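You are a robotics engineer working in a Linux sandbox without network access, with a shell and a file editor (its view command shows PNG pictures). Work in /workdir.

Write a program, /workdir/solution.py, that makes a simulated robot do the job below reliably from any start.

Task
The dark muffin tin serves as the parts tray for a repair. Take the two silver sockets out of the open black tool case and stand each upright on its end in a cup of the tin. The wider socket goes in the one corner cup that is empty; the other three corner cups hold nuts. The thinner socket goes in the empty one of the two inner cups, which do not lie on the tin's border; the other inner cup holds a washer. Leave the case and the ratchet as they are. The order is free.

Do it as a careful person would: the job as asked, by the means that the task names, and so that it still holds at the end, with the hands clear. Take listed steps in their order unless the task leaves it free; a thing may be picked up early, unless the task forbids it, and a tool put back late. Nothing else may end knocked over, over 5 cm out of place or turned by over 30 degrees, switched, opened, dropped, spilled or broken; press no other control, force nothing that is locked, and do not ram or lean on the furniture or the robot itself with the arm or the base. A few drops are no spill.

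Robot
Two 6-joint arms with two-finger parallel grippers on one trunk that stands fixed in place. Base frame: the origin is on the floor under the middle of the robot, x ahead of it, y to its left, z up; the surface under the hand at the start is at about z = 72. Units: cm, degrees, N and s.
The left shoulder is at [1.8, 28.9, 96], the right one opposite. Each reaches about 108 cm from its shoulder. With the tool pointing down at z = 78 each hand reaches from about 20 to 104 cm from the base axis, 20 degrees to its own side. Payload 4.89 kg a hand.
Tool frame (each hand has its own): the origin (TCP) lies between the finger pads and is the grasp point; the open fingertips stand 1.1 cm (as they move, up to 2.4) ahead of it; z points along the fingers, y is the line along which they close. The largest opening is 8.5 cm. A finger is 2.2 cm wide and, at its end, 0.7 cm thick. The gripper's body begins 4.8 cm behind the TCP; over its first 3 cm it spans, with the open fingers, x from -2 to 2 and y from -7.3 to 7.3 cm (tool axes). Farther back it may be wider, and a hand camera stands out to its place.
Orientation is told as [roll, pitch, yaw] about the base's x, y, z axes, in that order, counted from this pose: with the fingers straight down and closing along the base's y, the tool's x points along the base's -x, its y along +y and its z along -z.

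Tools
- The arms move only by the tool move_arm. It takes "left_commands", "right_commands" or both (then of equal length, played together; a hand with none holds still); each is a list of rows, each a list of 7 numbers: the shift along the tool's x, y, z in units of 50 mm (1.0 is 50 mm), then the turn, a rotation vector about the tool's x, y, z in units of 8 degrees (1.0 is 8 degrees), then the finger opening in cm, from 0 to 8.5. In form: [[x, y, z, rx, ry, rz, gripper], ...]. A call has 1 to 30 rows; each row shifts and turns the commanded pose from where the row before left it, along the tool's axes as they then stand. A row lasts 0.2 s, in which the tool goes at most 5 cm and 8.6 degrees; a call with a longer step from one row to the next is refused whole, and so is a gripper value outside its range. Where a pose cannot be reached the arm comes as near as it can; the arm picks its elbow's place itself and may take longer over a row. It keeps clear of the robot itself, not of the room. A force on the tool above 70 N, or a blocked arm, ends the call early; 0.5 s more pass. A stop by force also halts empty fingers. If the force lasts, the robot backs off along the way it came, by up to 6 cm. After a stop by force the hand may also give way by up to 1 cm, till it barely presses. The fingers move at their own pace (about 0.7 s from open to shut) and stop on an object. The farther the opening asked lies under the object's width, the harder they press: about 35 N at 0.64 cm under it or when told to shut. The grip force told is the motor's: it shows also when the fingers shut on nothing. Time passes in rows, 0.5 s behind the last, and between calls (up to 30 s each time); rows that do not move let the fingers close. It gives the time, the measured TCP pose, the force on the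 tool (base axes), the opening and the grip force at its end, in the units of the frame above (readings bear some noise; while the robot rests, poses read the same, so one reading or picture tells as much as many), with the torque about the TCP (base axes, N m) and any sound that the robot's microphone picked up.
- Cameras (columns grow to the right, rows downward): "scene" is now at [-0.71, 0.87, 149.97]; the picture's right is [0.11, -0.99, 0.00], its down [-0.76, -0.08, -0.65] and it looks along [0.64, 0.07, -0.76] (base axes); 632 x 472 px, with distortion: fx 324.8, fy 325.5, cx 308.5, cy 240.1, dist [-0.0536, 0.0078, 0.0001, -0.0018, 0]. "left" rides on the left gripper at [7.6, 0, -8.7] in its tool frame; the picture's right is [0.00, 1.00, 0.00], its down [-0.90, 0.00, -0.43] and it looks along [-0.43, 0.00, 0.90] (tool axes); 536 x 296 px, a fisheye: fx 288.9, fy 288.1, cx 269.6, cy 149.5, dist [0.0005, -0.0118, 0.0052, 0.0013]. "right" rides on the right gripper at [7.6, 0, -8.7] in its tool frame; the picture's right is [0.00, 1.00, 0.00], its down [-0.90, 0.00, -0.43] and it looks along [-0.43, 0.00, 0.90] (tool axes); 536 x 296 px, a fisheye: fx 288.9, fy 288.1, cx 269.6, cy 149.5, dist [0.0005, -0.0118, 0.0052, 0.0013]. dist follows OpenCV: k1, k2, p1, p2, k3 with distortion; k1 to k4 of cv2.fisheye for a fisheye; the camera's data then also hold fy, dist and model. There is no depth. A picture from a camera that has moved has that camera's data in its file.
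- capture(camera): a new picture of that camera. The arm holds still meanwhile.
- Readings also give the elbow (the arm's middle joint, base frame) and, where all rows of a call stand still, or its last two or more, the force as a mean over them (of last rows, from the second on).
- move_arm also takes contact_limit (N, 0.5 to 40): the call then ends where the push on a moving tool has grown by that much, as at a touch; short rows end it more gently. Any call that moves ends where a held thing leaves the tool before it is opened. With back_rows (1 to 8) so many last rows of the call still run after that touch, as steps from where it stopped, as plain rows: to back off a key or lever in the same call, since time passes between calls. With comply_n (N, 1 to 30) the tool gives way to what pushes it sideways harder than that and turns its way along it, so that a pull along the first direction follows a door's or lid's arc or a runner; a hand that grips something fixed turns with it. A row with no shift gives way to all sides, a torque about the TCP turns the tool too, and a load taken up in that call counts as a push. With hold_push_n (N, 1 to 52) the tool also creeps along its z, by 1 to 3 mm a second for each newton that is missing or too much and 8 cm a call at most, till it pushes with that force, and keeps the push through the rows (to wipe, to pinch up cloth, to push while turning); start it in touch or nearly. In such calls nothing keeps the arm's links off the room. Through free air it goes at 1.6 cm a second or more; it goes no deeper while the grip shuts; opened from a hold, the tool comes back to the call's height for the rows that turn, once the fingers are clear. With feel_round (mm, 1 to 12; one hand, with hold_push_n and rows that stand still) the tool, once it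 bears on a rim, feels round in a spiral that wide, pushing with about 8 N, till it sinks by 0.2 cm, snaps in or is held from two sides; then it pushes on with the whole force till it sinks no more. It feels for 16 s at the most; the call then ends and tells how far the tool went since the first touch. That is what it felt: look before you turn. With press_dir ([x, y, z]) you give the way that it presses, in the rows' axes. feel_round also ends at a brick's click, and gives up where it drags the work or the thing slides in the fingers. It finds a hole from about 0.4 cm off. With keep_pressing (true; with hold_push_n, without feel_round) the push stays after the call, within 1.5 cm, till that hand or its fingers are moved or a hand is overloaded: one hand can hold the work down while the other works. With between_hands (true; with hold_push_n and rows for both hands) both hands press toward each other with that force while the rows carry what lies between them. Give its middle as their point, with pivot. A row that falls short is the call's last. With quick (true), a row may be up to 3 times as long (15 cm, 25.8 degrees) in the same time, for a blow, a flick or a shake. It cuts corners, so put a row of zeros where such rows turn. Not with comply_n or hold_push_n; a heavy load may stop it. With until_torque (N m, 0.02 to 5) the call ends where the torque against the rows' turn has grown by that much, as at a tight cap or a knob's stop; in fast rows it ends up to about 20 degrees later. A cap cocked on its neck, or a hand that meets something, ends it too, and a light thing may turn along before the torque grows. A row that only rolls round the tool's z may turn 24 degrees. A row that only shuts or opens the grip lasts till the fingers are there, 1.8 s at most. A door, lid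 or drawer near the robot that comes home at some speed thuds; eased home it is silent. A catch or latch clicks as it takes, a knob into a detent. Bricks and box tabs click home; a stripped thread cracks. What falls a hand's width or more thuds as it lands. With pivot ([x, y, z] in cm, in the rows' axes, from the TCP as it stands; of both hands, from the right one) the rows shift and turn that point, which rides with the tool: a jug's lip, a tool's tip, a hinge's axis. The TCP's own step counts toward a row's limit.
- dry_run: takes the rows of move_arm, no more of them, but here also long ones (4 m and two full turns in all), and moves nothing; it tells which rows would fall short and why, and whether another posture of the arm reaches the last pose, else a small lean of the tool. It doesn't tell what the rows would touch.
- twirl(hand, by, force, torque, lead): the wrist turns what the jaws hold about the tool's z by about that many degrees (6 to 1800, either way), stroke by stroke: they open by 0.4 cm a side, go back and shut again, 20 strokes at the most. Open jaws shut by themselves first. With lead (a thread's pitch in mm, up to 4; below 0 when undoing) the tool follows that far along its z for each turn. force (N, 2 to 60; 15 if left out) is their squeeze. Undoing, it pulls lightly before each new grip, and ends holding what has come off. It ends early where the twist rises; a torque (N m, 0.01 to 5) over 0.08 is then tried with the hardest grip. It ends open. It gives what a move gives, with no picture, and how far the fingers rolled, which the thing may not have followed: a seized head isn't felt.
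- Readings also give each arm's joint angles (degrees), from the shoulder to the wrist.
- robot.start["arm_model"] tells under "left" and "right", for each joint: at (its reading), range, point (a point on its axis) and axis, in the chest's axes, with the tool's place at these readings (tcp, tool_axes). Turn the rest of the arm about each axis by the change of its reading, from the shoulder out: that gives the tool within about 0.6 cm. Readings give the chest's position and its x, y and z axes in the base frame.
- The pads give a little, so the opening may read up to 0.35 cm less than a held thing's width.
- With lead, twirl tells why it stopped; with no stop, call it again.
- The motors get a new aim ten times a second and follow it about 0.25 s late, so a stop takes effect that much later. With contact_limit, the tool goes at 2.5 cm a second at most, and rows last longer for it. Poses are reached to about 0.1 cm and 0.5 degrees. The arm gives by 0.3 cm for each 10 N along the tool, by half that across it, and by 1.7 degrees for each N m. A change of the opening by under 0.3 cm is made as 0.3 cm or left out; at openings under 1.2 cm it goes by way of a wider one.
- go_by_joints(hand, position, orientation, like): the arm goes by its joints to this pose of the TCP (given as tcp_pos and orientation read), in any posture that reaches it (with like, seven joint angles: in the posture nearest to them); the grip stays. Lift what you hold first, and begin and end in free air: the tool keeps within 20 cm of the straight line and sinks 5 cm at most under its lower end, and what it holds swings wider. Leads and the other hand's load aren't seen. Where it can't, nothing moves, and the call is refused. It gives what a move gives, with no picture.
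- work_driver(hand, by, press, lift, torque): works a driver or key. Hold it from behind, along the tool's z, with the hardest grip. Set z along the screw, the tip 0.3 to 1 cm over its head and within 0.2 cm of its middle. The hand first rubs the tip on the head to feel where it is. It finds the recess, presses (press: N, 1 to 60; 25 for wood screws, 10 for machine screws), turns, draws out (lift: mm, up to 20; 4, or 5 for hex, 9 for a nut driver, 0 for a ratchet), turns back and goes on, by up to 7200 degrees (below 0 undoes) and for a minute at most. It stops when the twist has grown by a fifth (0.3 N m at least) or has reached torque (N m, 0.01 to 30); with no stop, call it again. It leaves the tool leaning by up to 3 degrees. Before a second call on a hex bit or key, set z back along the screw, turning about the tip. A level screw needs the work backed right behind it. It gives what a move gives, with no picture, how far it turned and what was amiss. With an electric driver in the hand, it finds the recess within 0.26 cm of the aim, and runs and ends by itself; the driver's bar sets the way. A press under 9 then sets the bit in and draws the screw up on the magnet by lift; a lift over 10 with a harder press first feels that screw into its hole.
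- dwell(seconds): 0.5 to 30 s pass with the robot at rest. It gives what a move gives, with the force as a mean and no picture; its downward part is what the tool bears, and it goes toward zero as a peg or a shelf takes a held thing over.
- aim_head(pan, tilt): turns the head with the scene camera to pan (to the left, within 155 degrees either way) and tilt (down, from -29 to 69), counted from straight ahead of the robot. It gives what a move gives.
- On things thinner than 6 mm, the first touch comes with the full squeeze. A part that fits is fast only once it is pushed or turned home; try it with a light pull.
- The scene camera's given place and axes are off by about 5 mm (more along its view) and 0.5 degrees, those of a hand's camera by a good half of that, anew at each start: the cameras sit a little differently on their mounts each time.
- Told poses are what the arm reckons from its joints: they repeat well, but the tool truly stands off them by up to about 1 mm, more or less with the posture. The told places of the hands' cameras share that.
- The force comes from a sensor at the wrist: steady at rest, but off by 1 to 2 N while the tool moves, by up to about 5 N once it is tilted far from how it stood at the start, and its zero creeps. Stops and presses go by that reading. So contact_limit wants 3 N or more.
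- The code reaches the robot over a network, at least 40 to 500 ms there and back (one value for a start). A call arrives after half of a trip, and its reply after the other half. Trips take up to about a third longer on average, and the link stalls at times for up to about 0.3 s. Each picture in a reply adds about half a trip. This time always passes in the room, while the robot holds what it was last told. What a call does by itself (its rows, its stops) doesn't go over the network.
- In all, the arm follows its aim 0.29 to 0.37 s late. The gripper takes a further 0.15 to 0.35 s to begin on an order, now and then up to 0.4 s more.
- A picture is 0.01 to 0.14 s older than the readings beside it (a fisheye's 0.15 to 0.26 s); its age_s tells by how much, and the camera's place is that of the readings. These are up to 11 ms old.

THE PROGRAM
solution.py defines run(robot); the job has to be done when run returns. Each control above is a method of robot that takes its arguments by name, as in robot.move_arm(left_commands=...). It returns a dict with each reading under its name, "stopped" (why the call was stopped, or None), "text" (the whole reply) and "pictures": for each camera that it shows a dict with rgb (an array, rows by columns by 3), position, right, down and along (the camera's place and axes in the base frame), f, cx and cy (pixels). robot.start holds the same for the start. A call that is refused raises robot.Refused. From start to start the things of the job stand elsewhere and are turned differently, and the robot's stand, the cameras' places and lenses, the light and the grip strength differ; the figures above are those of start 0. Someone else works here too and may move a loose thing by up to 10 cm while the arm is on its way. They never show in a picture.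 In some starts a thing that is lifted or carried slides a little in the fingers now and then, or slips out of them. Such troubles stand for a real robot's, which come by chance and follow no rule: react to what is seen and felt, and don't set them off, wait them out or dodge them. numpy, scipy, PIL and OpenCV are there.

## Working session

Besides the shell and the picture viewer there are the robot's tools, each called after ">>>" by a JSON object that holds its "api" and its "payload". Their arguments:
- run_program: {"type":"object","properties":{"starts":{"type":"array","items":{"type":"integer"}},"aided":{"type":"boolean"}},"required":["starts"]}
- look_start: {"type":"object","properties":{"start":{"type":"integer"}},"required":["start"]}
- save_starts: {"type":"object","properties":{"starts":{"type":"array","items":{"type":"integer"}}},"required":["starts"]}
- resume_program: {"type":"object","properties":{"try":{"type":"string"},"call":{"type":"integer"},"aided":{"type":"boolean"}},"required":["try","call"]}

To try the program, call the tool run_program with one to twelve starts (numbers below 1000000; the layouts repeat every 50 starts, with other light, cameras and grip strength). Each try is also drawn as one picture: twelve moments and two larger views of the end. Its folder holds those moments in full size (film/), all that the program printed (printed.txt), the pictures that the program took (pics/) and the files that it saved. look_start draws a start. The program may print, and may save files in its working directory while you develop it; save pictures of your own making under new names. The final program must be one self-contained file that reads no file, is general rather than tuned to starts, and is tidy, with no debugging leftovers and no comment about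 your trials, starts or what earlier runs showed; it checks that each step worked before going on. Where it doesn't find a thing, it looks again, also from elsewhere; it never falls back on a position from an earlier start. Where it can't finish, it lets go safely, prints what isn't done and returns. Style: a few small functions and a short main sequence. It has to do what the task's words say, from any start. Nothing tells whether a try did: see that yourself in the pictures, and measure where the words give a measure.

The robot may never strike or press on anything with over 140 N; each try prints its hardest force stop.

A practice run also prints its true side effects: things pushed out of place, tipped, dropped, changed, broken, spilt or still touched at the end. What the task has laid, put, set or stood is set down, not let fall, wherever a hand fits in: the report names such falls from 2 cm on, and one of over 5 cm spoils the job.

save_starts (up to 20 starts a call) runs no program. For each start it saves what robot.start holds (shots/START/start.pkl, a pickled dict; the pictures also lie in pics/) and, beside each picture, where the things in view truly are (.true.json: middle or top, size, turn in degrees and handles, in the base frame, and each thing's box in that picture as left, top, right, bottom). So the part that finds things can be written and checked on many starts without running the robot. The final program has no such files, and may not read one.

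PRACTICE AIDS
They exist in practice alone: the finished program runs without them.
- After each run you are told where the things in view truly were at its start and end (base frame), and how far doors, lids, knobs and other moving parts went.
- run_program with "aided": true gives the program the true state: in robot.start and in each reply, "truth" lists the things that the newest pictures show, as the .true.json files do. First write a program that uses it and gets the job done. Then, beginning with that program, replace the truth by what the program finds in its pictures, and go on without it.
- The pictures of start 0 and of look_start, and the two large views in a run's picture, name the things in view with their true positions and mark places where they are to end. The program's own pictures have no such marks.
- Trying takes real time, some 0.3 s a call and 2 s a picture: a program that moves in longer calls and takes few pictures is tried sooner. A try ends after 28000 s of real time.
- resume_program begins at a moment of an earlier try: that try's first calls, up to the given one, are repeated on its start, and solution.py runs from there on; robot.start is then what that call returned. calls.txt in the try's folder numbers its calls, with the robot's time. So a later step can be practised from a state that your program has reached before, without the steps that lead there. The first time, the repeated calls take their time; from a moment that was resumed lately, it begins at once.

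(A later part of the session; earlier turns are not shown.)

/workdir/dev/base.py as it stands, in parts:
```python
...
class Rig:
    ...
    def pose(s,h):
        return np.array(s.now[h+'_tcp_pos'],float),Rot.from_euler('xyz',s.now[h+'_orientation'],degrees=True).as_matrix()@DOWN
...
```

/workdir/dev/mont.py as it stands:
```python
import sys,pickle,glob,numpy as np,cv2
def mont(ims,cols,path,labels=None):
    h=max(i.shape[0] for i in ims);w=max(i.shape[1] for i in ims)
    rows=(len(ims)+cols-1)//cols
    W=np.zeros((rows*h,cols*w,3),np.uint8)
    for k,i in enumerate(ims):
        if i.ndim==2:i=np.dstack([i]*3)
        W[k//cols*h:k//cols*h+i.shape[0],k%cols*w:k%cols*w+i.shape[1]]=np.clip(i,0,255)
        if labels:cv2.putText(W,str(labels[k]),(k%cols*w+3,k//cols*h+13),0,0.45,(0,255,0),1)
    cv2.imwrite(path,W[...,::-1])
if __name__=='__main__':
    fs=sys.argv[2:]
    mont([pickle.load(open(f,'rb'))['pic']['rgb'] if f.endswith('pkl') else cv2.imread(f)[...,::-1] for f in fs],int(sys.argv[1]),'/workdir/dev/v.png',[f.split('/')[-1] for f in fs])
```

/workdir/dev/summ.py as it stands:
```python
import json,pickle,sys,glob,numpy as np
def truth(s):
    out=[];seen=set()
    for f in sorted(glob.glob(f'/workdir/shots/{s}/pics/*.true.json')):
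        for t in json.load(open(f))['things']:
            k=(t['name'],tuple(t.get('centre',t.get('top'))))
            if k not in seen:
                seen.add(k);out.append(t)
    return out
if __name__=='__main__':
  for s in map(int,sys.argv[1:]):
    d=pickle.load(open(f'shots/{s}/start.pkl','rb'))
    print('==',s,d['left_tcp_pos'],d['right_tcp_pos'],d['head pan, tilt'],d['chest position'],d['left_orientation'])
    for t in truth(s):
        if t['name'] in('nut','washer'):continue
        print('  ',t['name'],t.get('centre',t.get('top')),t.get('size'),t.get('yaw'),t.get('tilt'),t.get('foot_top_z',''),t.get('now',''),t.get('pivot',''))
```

View /workdir/dev/v.png

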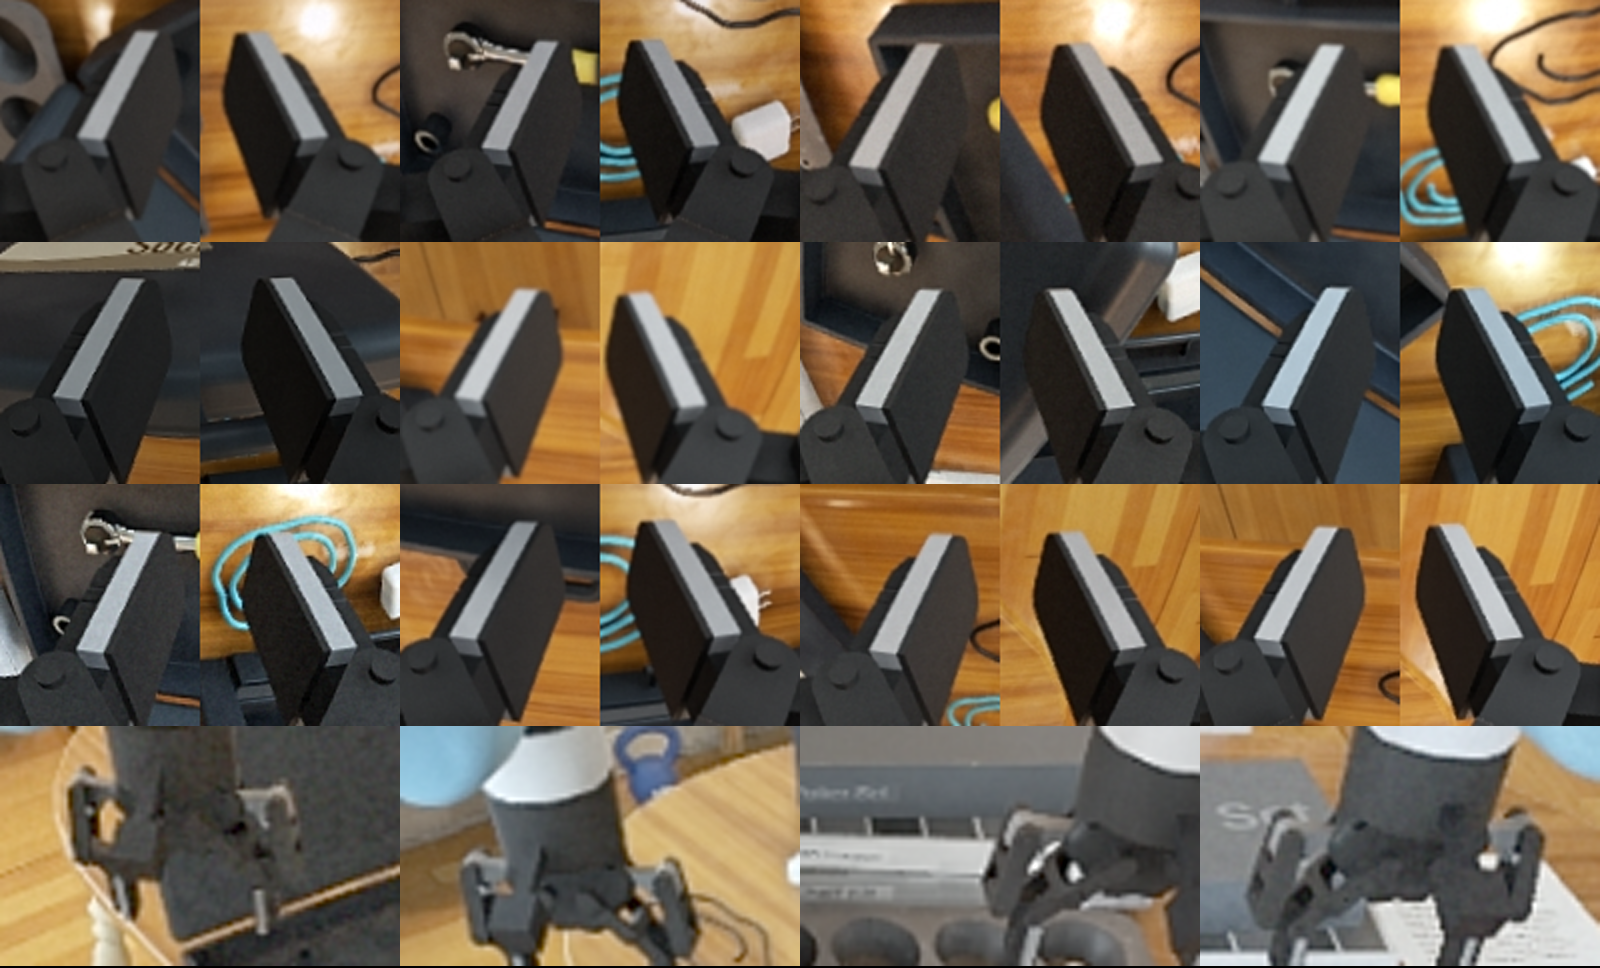

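```bash
cd /workdir && mkdir -p src && cat > src/a_head.py <<'E'
"""Stand the two sockets of the tool case in their cups of the muffin tin.

Lengths are in cm and angles in degrees, in the base frame unless said otherwise.
A place is (x, y, yaw) on the table.  A pose is (x, y, z, pitch, yaw) of a TCP: the
fingers always close level, and a positive pitch leans the wrist away from the camera.
"""
from collections import namedtuple
from itertools import product

import cv2
import numpy as np
from scipy import ndimage, optimize
from scipy.spatial.transform import Rotation

TABLE = 72.0
CASE_HALF, CASE_FLOOR, CASE_RIM = np.array([17.5, 12.0]), TABLE + 0.8, TABLE + 4.5
TIN_HALF, CUP_FLOOR, TIN_RIM = np.array([17.5, 13.25]), TABLE + 0.4, TABLE + 3.3
CUP_RADIUS = 3.3
CUPS = np.array(list(product((-12.0, -4.0, 4.0, 12.0), (-8.3, 0.0, 8.3))))
SOCKET_LENGTH = 2.6
SIDES = {"left": 1, "right": -1}
PINCH = 1.5
GRIP_HEIGHT = 1.9

Box = namedtuple("Box", "centre axes half")
E
cat > src/b_geom.py <<'E'


# ---------------------------------------------------------------- geometry

def turned(yaw):
    return Rotation.from_euler("z", yaw, degrees=True).as_matrix()


def unit(vectors):
    return vectors / np.linalg.norm(vectors, axis=-1, keepdims=True)


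def at_height(xy, z):
    xy = np.asarray(xy, float)[..., :2]
    return np.concatenate([xy, np.full_like(xy[..., :1], z)], axis=-1)


def to_base(place, points):
    """Points given in a thing's own frame, in the base frame."""
    return np.asarray(points) @ turned(place[2]).T + [place[0], place[1], 0]


def to_local(place, xy):
    return (np.asarray(xy)[..., :2] - place[:2]) @ turned(place[2])[:2, :2]


def tool_axes(poses):
    """The tool's x, y and z axes at each pose."""
    pitch, yaw = np.radians(poses[..., 3]), np.radians(poses[..., 4])
    cp, sp, cy, sy = np.cos(pitch), np.sin(pitch), np.cos(yaw), np.sin(yaw)
    return (np.stack([-cp * cy, -cp * sy, sp], -1), np.stack([-sy, cy, 0 * cy], -1),
            np.stack([-sp * cy, -sp * sy, -cp], -1))


def pinch_poses(point, pitch, yaw):
    """The poses that bring the pads' gripping spot to a point (all three broadcast)."""
    point = np.asarray(point, float)
    poses = np.stack(np.broadcast_arrays(*np.moveaxis(point, -1, 0), pitch, yaw), -1)
    poses[..., :3] -= PINCH * tool_axes(poses)[2]
    return poses


def raised(poses, by):
    return poses + [0, 0, by, 0, 0]


def box_at(place, centre, half, lean=0):
    axes = turned(place[2]) @ Rotation.from_euler("x", -lean, degrees=True).as_matrix()
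    return Box(to_base(place, centre), axes, np.array(half))


def lid_boxes(case):
    """The open lid, which leans back from the hinge, and the latch on its edge."""
    return [box_at(case, (0, 15.3, TABLE + 16.3), (17.5, 1.3, 12.1), 10),
            box_at(case, (11.5, 17.6, TABLE + 29.2), (3, 1, 1.4), 10)]


def wall_boxes(case):
    return [box_at(case, (*centre, TABLE + 2.25), (*half, 2.25)) for s in (-1, 1)
            for centre, half in (((17.1 * s, 0), (0.4, 12)), ((0, 11.6 * s), (17.5, 0.4)))]


def box_distance(box, points):
    beyond = np.abs((points - box.centre) @ box.axes) - box.half
    return np.sqrt((np.maximum(beyond, 0) ** 2).sum(-1))


# ---------------------------------------------------------------- the arm's reach and room

HAND_BALLS = np.array([(0, s * y, z, r) for s in (-1, 1) for y, z, r in
                       ((2.3, -0.8, 1.1), (3.8, -2.8, 1.5), (5.2, -6.3, 1.8))]
                      + [(0, 0, -5, 2.3), (7.6, 0, -8.7, 2.5)])


def arm_joints(hand, poses):
    """Where the joints lie, how far the arm is stretched and the wrist's roll."""
    side = SIDES[hand]
    base, up = np.array([6.0, 42.0 * side, 96.0]), np.array([0.0, 0.0, 1.0])
    x, _, z = tool_axes(poses)
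    wrist = poses[..., :3] - 24.2 * z
    dx, dy = wrist[..., 0] - base[0], wrist[..., 1] - base[1]
    heading = np.arctan2(dy, dx) + side * np.arcsin(np.minimum(13.4 / np.hypot(dx, dy), 1))
    ahead = np.stack([np.cos(heading), np.sin(heading), 0 * heading], -1)
    across = np.cross(up, ahead)
    link = unit(np.cross(z, across))
    knuckle = wrist - 10 * link
    span = knuckle + 13.4 * side * across - base
    stretch = np.linalg.norm(span, axis=-1)
    rise = np.arcsin(span[..., 2] / stretch) + np.arccos(
        np.clip((stretch ** 2 + 42.5 ** 2 - 39.2 ** 2) / (85 * stretch), -1, 1))
    elbow = base + 42.5 * (np.cos(rise)[..., None] * ahead + np.sin(rise)[..., None] * up)
    roll = np.degrees(np.arctan2((np.cross(x, link) * z).sum(-1), -(x * link).sum(-1)))
    out = side * across
    links = [(elbow - 14 * out, elbow, 6.0, 3),
             (elbow - 0.7 * out, knuckle + 12.7 * out, 4.0, 14),
             (knuckle + 14.7 * out, knuckle, 4.2, 5),
             (knuckle - link, wrist + link, 4.2, 4),
             (wrist - 2 * z, wrist + 14 * z, 4.2, 6)]
    return links, stretch, roll


def clearance(hand, poses, boxes):
    """The least gap between the arm and the things at each pose; negative out of reach."""
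    links, stretch, roll = arm_joints(hand, poses)
    within = (stretch < 81) & (stretch > 25) & (np.abs(roll) < 169)
    centres = [np.linspace(a[within], b[within], n, axis=1) for a, b, _, n in links]
    axes = np.stack(tool_axes(poses[within]), 1)
    centres = np.concatenate(centres + [poses[within][:, None, :3] + HAND_BALLS[:, :3] @ axes], 1)
    radii = np.concatenate([[r] * n for *_, r, n in links] + [HAND_BALLS[:, 3]])
    distance = centres[..., 2] - TABLE
    for box in boxes:
        distance = np.minimum(distance, box_distance(box, centres))
    gaps = np.full(within.shape, -9.0)
    gaps[within] = (distance - radii).min(-1, initial=99)
    return gaps
E
cat > dev/feas.py <<'E'
import sys;sys.path.insert(0,'dev')
from summ import *
exec(open('src/a_head.py').read()+open('src/b_geom.py').read())
def layout(s):
    T=truth(s)
    c=[t for t in T if t['name']=='tool case'][0]
    m=[t for t in T if t['name']=='muffin tin' and 'centre' in t][0]
    case=np.array([*c['centre'][:2],c['yaw']]);case[:2]=to_base(case,[0,2.13,0])[:2]
    return case,np.array([*m['centre'][:2],m['yaw']])
if __name__=='__main__':
  P=np.arange(-30,46,5.);Y=np.arange(-180,180,10.)
  for s in range(40):
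    case,tin=layout(s)
    low=wall_boxes(case)+[box_at(case,(0,-4,74.4),(10,1.7,1.6))]
    line=f'{s:2d} yaw {case[2]:5.0f} '
    for sk,cup in(((13.1,6),(-12,-8.3)),((-5.9,6),(-4,0))):
        for h in SIDES:
            def ev(pt):
                q=pinch_poses(pt,P[:,None],Y)
                a=np.minimum.reduce([clearance(h,raised(q,z),lid_boxes(case)) for z in(0,3,7)])
                b=clearance(h,q,low)
                return np.where(b>0.3,a,-9).max(1)
            a=ev(to_base(case,[*sk,CASE_FLOOR+1.9]));b=ev(to_base(tin,[*cup,CUP_FLOOR+1.9]))
            def rng(v):
                ok=P[v>2]
                return f'{ok[np.argmin(abs(ok-1))]:3.0f}' if len(ok) else '  -'
            line+=f' | {h[0]} pick{rng(a)} put{rng(b)} both{rng(np.minimum(a,b))}'
        line+=' |'
    print(line)
E
time python3 dev/feas.py
```

```text
 0 yaw  -151  | l pick  0 put-10 both-10 | r pick  0 put-10 both-10 | | l pick  0 put 25 both 25 | r pick 35 put  0 both 35 |
 1 yaw   -98  | l pick-15 put  0 both-15 | r pick-15 put  0 both-15 | | l pick -5 put 20 both 20 | r pick  - put  0 both  - |
 2 yaw     3  | l pick  - put  0 both  - | r pick  - put  0 both  - | | l pick 35 put 15 both 35 | r pick  0 put  0 both  0 |
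 3 yaw   -91  | l pick-10 put  0 both-10 | r pick -5 put  0 both -5 | | l pick  0 put 20 both 20 | r pick 25 put  0 both 25 |
 4 yaw    94  | l pick 20 put 40 both 40 | r pick 40 put  0 both 40 | | l pick-15 put 45 both 45 | r pick-15 put  0 both-15 |
 5 yaw    94  | l pick 20 put 45 both 45 | r pick  - put  0 both  - | | l pick 30 put  - both  - | r pick 20 put  0 both 20 |
 6 yaw   -20  | l pick 25 put  0 both 25 | r pick 45 put  0 both 45 | | l pick 15 put  5 both 15 | r pick 15 put  0 both 15 |
 7 yaw  -133  | l pick  0 put  0 both  0 | r pick  0 put  0 both  0 | | l pick  0 put 15 both 15 | r pick 35 put  0 both 35 |
 8 yaw   -95  | l pick 30 put  0 both 30 | r pick 20 put  0 both 20 | | l pick-15 put 20 both 20 | r pick  - put  0 both  - |
 9 yaw    84  | l pick-15 put 45 both  - | r pick 35 put  0 both 35 | | l pick 20 put  - both  - | r pick-15 put  0 both-15 |
10 yaw    22  | l pick  - put  0 both  - | r pick 35 put  0 both 35 | | l pick 35 put 15 both 35 | r pick  0 put  0 both  0 |
11 yaw    21  | l pick  - put  0 both  - | r pick  - put  0 both  - | | l pick  - put 20 both  - | r pick  0 put  0 both  0 |
12 yaw   179  | l pick  0 put 15 both 15 | r pick  - put  0 both  - | | l pick  0 put 30 both 30 | r pick  - put  0 both  - |
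13 yaw   -34  | l pick 20 put  0 both 20 | r pick 20 put  0 both 20 | | l pick -5 put  0 both -5 | r pick -5 put  0 both -5 |
14 yaw  -171  | l pick  0 put  0 both  0 | r pick 20 put  0 both 20 | | l pick-10 put  0 both-10 | r pick  - put  0 both  - |
15 yaw    94  | l pick 20 put 25 both 25 | r pick  - put  0 both  - | | l pick 40 put 45 both 45 | r pick 35 put  0 both 35 |
16 yaw    85  | l pick 20 put 30 both 30 | r pick 45 put  0 both 45 | | l pick 45 put  - both  - | r pick-15 put  0 both-15 |
17 yaw   -51  | l pick 25 put  0 both 25 | r pick  - put  0 both  - | | l pick  0 put  0 both  0 | r pick-30 put  0 both-30 |
18 yaw   178  | l pick  0 put 25 both 25 | r pick  - put  0 both  - | | l pick  0 put 35 both 35 | r pick  - put  0 both  - |
19 yaw    24  | l pick  - put  0 both  - | r pick 45 put  0 both 45 | | l pick 35 put 15 both 35 | r pick  0 put  0 both  0 |
20 yaw  -102  | l pick  0 put  0 both  0 | r pick  0 put  0 both  0 | | l pick  0 put  0 both  0 | r pick-30 put  0 both-30 |
21 yaw  -163  | l pick  0 put  5 both  5 | r pick 15 put  5 both 15 | | l pick  0 put-30 both-30 | r pick 45 put  0 both 45 |
22 yaw  -105  | l pick  0 put  0 both  0 | r pick  0 put  0 both  0 | | l pick  0 put  5 both  5 | r pick-15 put  0 both-15 |
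23 yaw    53  | l pick 25 put 15 both 25 | r pick  - put  0 both  - | | l pick  - put 30 both  - | r pick -5 put  0 both -5 |
24 yaw  -163  | l pick  0 put  - both  - | r pick 20 put  0 both 20 | | l pick  0 put  - both  - | r pick  - put 20 both  - |
25 yaw    13  | l pick  - put  0 both  - | r pick 40 put  0 both 40 | | l pick 35 put  5 both 35 | r pick  0 put  0 both  0 |
26 yaw   172  | l pick  0 put 45 both 45 | r pick  - put  0 both  - | | l pick  0 put  - both  - | r pick  - put  0 both  - |
27 yaw  -173  | l pick  0 put 15 both 15 | r pick 30 put  0 both 30 | | l pick  0 put 25 both 25 | r pick  - put  0 both  - |
28 yaw   -12  | l pick  - put  5 both  - | r pick  - put  0 both  - | | l pick 30 put 30 both 30 | r pick-10 put  0 both-10 |
29 yaw  -172  | l pick  0 put 15 both-15 | r pick 20 put  5 both 20 | | l pick-10 put  - both  - | r pick  - put  0 both  - |
30 yaw   104  | l pick-15 put 40 both 40 | r pick  - put  0 both  - | | l pick-15 put  - both  - | r pick-15 put  0 both-15 |
31 yaw    78  | l pick-15 put 45 both  - | r pick 25 put  0 both 25 | | l pick 25 put  - both  - | r pick 15 put  0 both 15 |
32 yaw  -179  | l pick  0 put  - both  - | r pick  - put  0 both  - | | l pick  0 put  - both  - | r pick  - put  0 both  - |
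33 yaw   -81  | l pick  0 put  0 both  0 | r pick -5 put  0 both -5 | | l pick  0 put 15 both 15 | r pick 25 put  0 both 25 |
34 yaw   -93  | l pick -5 put  0 both -5 | r pick  0 put  0 both  0 | | l pick  0 put 20 both 20 | r pick 20 put  0 both 20 |
35 yaw   -90  | l pick  0 put  0 both  0 | r pick  0 put  0 both  0 | | l pick  0 put  5 both  5 | r pick-10 put  0 both-10 |
36 yaw     0  | l pick  - put  0 both  - | r pick 30 put  0 both 30 | | l pick 35 put 15 both 35 | r pick  0 put  0 both  0 |
37 yaw   103  | l pick 20 put 30 both 30 | r pick  - put  0 both  - | | l pick-15 put 35 both 35 | r pick-15 put  0 both-15 |
38 yaw  -171  | l pick  0 put-25 both-25 | r pick 30 put  0 both 30 | | l pick  0 put 40 both 40 | r pick  - put  0 both  - |
39 yaw   -81  | l pick 20 put  0 both 20 | r pick -5 put  0 both -5 | | l pick  0 put 20 both 20 | r pick 20 put  0 both 20 |
real	0m7.771s
user	0m6.143s
sys	0m1.407s
```

```bash
cd /workdir && cat > dev/feas2.py <<'E'
import sys;sys.path.insert(0,'dev')
from feas import *
P=np.arange(-50,71,5.);Y=np.arange(-180,180,3.)
print(' '*12,' '.join(f'{p:4.0f}' for p in P))
for s in (2,10,11,19,25,28,36,23,15):
    case,tin=layout(s)
    low=wall_boxes(case)+[box_at(case,(0,-4,74.4),(10,1.7,1.6))]
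    for h in SIDES:
        q=pinch_poses(to_base(case,[*((13.1,6) if s!=15 else (-5.9,6)),CASE_FLOOR+1.9]),P[:,None],Y)
        a=np.minimum.reduce([clearance(h,raised(q,z),lid_boxes(case)) for z in(0,3,5)])
        b=clearance(h,q,low)
        v=np.where(b>0.3,a,-9)
        print(f'{s:3d} {h:6s}  ',' '.join(f'{p:4.1f}' if p>-3 else '   .' for p in v.max(1)))
E
python3 dev/feas2.py
```

```text
              -50  -45  -40  -35  -30  -25  -20  -15  -10   -5    0    5   10   15   20   25   30   35   40   45   50   55   60   65   70
  2 left        .    .    .    .    .    .    .    .    .    .    .    .    .    .    .    .    . -2.9 -1.9 -1.2 -0.5 -0.0  0.4    .    .
  2 right     0.9    .    .    .    .    .    .    .    .    .    .    .    .    .    .    .    .    .    .    .  3.1  2.9    .    .    .
 10 left        .    .    .    . -0.9 -1.2 -2.1    .    .    .    .    .    .    . -2.1 -1.2 -0.9 -1.0 -1.2 -1.2 -1.4 -1.9 -2.1    .    .
 10 right     0.9  2.0  2.6  2.1    .    .    .    .    .    .    .    .    .    .    .    .    .  2.1  3.4  3.2  3.1  2.9    .    .    .
 11 left        .    .    .    .    .    .    .    .    .    .    .    .    .    .    .    .    .    .    .    .    .    .    .    .    .
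 11 right       .    .    .    .    .    .    .    .    .    .    .    .    .    .    .    .    .    .    .    .    .    .    .    .    .
 19 left        .    .    .    . -1.4 -1.6 -2.2    .    .    .    .    .    .    . -2.1 -1.6 -1.4 -1.5 -1.8 -1.9 -2.2 -2.7 -2.9    .    .
 19 right     0.9  2.0    .    .    .    .    .    .    .    .    .    .    .    .    .    .    .    .    .  2.6  3.1  2.9    .    .    .
 25 left        .    .    .    . -1.9 -2.0 -2.8    .    .    .    .    .    .    . -2.8 -2.0 -1.9 -1.8 -2.0 -2.0 -2.2 -2.4 -1.9    .    .
 25 right     0.9  2.0  2.6    .    .    .    .    .    .    .    .    .    .    .    .    .    .    .  3.3  3.2  3.1  2.9    .    .    .
 28 left        .    .    .    .    .    .    .    .    .    .    .    .    .    .    .    .    .    . -1.9 -1.3 -0.9 -0.5    .    .    .
 28 right       .    .    .    .    .    .    .    .    .    .    .    .    .    .    .    .    .    .    .    .    .    .    .    .    .
 36 left        .    .    .    .  1.1 -0.3 -2.1    .    .    .    .    .    .    . -2.1 -0.3  1.1  1.6  2.0  2.3  2.6  2.9  2.8    .    .
 36 right     0.9  2.0  2.4  3.0  3.6    .    .    .    .    .    .    .    .    .    .    .  3.6  3.5  3.4  3.2  3.1  2.9  2.7    .    .
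 23 left        .    .    .  0.5  2.4  2.3  0.5 -1.3 -2.7    .    .    . -2.3 -0.7  0.9  2.3  2.4  0.5 -2.3 -3.0    .    .    .    .    .
 23 right     0.9  2.0  1.5  0.5    .    .    .    .    .    .    .    .    .    .    .    .    .  0.5  1.5  2.3  2.7  2.8    .    .    .
 15 left      0.9  2.0  2.5  1.6  0.6  0.2 -0.2 -1.1 -1.4 -2.2    . -2.2 -1.4 -1.1 -0.2  0.2  0.6  1.6  2.7  3.2  3.1  2.9  2.7  2.1    .
 15 right       .    .    .    .  2.1  1.4  0.3 -0.2 -1.0 -2.1    . -2.1 -1.0 -0.2  0.3  1.4  2.1  2.5  2.6  2.4  2.5  2.6    .    .    .
```

```bash
cd /workdir && sed -i 's/stretch < 81)/stretch < 81.5)/' src/b_geom.py && cat > dev/feas3.py <<'E'
import sys;sys.path.insert(0,'dev')
from feas import *
P=np.arange(-30,61,5.);Y=np.arange(-180,180,5.)
for s in (12,18,24,26,29,32,38):
    case,tin=layout(s)
    low=wall_boxes(case)+[box_at(case,(0,-4,74.4),(10,1.7,1.6))]
    print(s,case.round(1))
    def ok(h,pt):
        q=pinch_poses(pt,P[:,None],Y)
        a=np.minimum.reduce([clearance(h,raised(q,z),lid_boxes(case)) for z in(0,6)])
        b=clearance(h,q,low)
        v=np.where(b>0.3,a,-9).max(1);o=P[v>2]
        return f'{o[np.argmin(abs(o-8))]:3.0f}' if len(o) else '  -'
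    for y in (4,0,-4,-8):
        print('   ',y,[ok('left',to_base(case,[x,y,74.7]))+'/'+ok('right',to_base(case,[x,y,74.7])) for x in (-6,0,6,10,13.5)])
    print('   cups',[ok('left',to_base(tin,[*c,74.3])) for c in CUPS[:7]])
    print('   table',[ok('left',to_base(case,[*c,73.9]))+'/'+ok('right',to_base(case,[*c,73.9])) for c in ((22,0),(22,-8),(14,-17),(14,-22))])
E
python3 dev/feas3.py; python3 dev/feas2.py | grep -E '^ *(11|28|2) |-50'
```

```text
12 [ 77.6  17.8 179. ]
    4 [' 10/  -', ' 10/  -', ' 10/ 50', ' 10/ 40', ' 10/  -']
    0 [' 10/  -', ' 10/  -', ' 10/  -', ' 10/ 40', ' 10/ 35']
    -4 ['  -/  -', '  -/  -', '  -/  -', ' 35/ 45', ' 10/ 20']
    -8 [' 10/  -', ' 10/  -', ' 10/  -', ' 10/  -', ' 10/  -']
   cups [' 15', ' 45', ' 60', ' 15', ' 30', ' 45', ' 10']
   table [' 10/ 15', ' 10/ 10', ' 10/ 10', ' 10/ 20']
18 [ 79.2  17.6 178. ]
    4 [' 10/  -', ' 10/  -', ' 10/ 50', ' 10/ 40', ' 10/  -']
    0 [' 10/  -', ' 10/  -', ' 10/  -', ' 10/ 40', ' 10/ 35']
    -4 ['  -/  -', '  -/  -', '  -/  -', ' 40/ 45', ' 10/ 20']
    -8 [' 10/  -', ' 10/  -', ' 10/  -', ' 10/  -', ' 10/  -']
   cups [' 25', ' 50', '  -', ' 20', ' 35', ' 60', ' 10']
   table [' 10/ 15', ' 10/ 10', ' 10/ 15', ' 10/ 25']
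24 [  72.5   15.3 -163. ]
    4 [' 10/ 45', ' 10/ 35', ' 10/ 30', ' 10/ 20', ' 10/ 10']
    0 [' 10/  -', ' 10/  -', ' 10/ 20', ' 10/ 20', ' 10/ 15']
    -4 ['  -/  -', '  -/  -', '  -/  -', ' 30/ 30', ' 10/ 10']
    -8 [' 10/  -', ' 10/ 10', ' 10/ 10', ' 10/ 10', ' 10/ 10']
   cups ['  -', '  -', '  -', '  -', '  -', '  -', '  -']
   table [' 10/ 10', ' 10/ 10', ' 10/ 10', ' 10/ 10']
26 [ 77.    7.9 172. ]
    4 [' 10/  -', ' 10/  -', ' 10/ 55', ' 10/ 40', ' 10/  -']
    0 [' 10/  -', ' 10/  -', ' 10/  -', ' 10/ 45', ' 10/  -']
    -4 ['  -/  -', '  -/  -', '  -/  -', ' 40/ 45', ' 10/ 20']
    -8 [' 10/  -', ' 10/  -', ' 10/  -', ' 10/ 15', ' 10/  -']
   cups [' 40', ' 60', '  -', ' 30', ' 50', '  -', ' 30']
   table [' 10/ 15', ' 10/ 10', ' 10/ 10', ' 10/ 10']
29 [  85.4    9.8 -172. ]
    4 [' 10/  -', ' 10/ 40', ' 10/ 30', ' 10/ 25', ' 10/ 10']
    0 [' 10/  -', ' 10/  -', ' 10/  -', ' 10/ 20', ' 10/ 15']
    -4 ['  -/  -', '  -/  -', '  -/  -', ' 30/ 30', ' 10/ 10']
    -8 [' 10/  -', ' 10/  -', ' 10/  -', ' 10/ 10', ' 10/ 10']
   cups [' 10', ' 40', '  -', ' 20', ' 55', '  -', ' 25']
   table [' 10/ 10', ' 10/ 10', ' 10/ 10', ' 10/ 10']
32 [  75.1   11.4 -179. ]
    4 [' 10/  -', ' 10/  -', ' 10/ 45', ' 10/ 35', ' 10/ 30']
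    0 [' 10/  -', ' 10/  -', ' 10/  -', ' 10/ 25', ' 10/ 25']
    -4 ['  -/  -', '  -/  -', '  -/  -', ' 30/ 40', ' 10/ 15']
    -8 [' 10/  -', ' 10/  -', ' 10/ 15', ' 10/ 10', ' 10/ 10']
   cups [' 60', '  -', '  -', ' 45', '  -', '  -', ' 40']
   table [' 10/ 10', ' 10/ 10', ' 10/ 10', ' 10/ 10']
38 [  83.4   24.1 -171. ]
    4 [' 10/  -', ' 10/  -', ' 10/ 50', ' 10/ 35', ' 10/ 20']
    0 [' 10/  -', ' 10/  -', ' 10/  -', ' 10/ 30', ' 10/ 25']
    -4 ['  -/  -', '  -/  -', '  -/  -', ' 30/ 35', ' 10/ 20']
    -8 [' 10/  -', ' 10/  -', ' 10/  -', ' 10/  -', ' 10/  -']
   cups [' 30', ' 55', '  -', ' 20', ' 40', '  -', ' 15']
   table [' 10/ 10', ' 10/ 10', ' 10/  -', ' 10/ 35']
              -50  -45  -40  -35  -30  -25  -20  -15  -10   -5    0    5   10   15   20   25   30   35   40   45   50   55   60   65   70
  2 left        .    .    .    .    .    .    .    .    .    .    .    .    .    .    .    .    . -2.9 -1.9 -1.2 -0.5  0.1  0.5    .    .
  2 right     0.9  2.0    .    .    .    .    .    .    .    .    .    .    .    .    .    .    .    .    .  3.2  3.1  2.9    .    .    .
 11 left        .    .    .    .    .    .    .    .    .    .    .    .    .    .    .    .    .    .    .    .    .    .    .    .    .
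 11 right     0.9    .    .    .    .    .    .    .    .    .    .    .    .    .    .    .    .    .    .    .  2.6  2.9    .    .    .
 28 left        .    .    .    .    .    .    .    .    .    .    .    .    .    .    .    .    .    . -1.9 -0.6 -0.1  0.4    .    .    .
 28 right       .    .    .    .    .    .    .    .    .    .    .    .    .    .    .    .    .    .    .    .    .    .    .    .    .
```

```bash
cd /workdir && cat > dev/rect.py <<'E'
import sys;sys.path.insert(0,'/workdir/dev')
from mont import *
def project(v,P):
    d=np.asarray(P,float)-v['position'];x=d@v['right'];y=d@v['down'];z=d@v['along'];k=v['dist']
    if v['model']=='fisheye':
        r=np.hypot(x,y)+1e-9;t=np.arctan2(r,z);s=t*(1+k[0]*t**2+k[1]*t**4+k[2]*t**6+k[3]*t**8)/r;a=x*s;b=y*s
    else:
        x=x/z;y=y/z;r=x*x+y*y;s=1+k[0]*r+k[1]*r*r+k[4]*r**3
        a=x*s+2*k[2]*x*y+k[3]*(r+2*x*x);b=y*s+k[2]*(r+2*y*y)+2*k[3]*x*y
    return np.stack([v['f']*a+v['cx'],v['fy']*b+v['cy']],-1)
def top(v,c,z,half,res):
    g=np.arange(-half,half,res);X,Y=np.meshgrid(c[0]+g,c[1]-g)
    uv=project(v,np.stack([X,Y,0*X+z],-1)).astype(np.float32)
    return cv2.remap(v['rgb'],uv[...,0],uv[...,1],cv2.INTER_CUBIC)
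if __name__=='__main__':
    ims=[]
    for f,c,z,h,rs in(('008_t12',(71.7,-17),75.3,5,(3,3.5)),('008_t12',(71.7,-17),72.4,5,(2,2.5)),('009_t7',(71.7,-17),75.3,5,(3,3.5)),('015_s1',(89.6,14.4),75.4,2.5,(.5,.85)),('013_s15',(89.2,-4.6),75.4,2.5,(.8,1.25)),('001_b',(83.5,8.7),76.5,25,(12,17.5))):
        v=pickle.load(open(f'runs/003_start3/cap_{f}.pkl','rb'))['pic']
        im=(255*(top(v,c,z,h,h/250)/255.)**.6).astype(np.uint8)
        for r in rs:
            for a in np.arange(0,6.28,np.pi/12):cv2.circle(im,(int(250+r*250/h*np.cos(a)),int(250+r*250/h*np.sin(a))),1,(255,0,0),-1)
        ims.append(im)
    mont(ims,3,'dev/v.png')
E
python3 dev/rect.py
```

```text
(no output)
```

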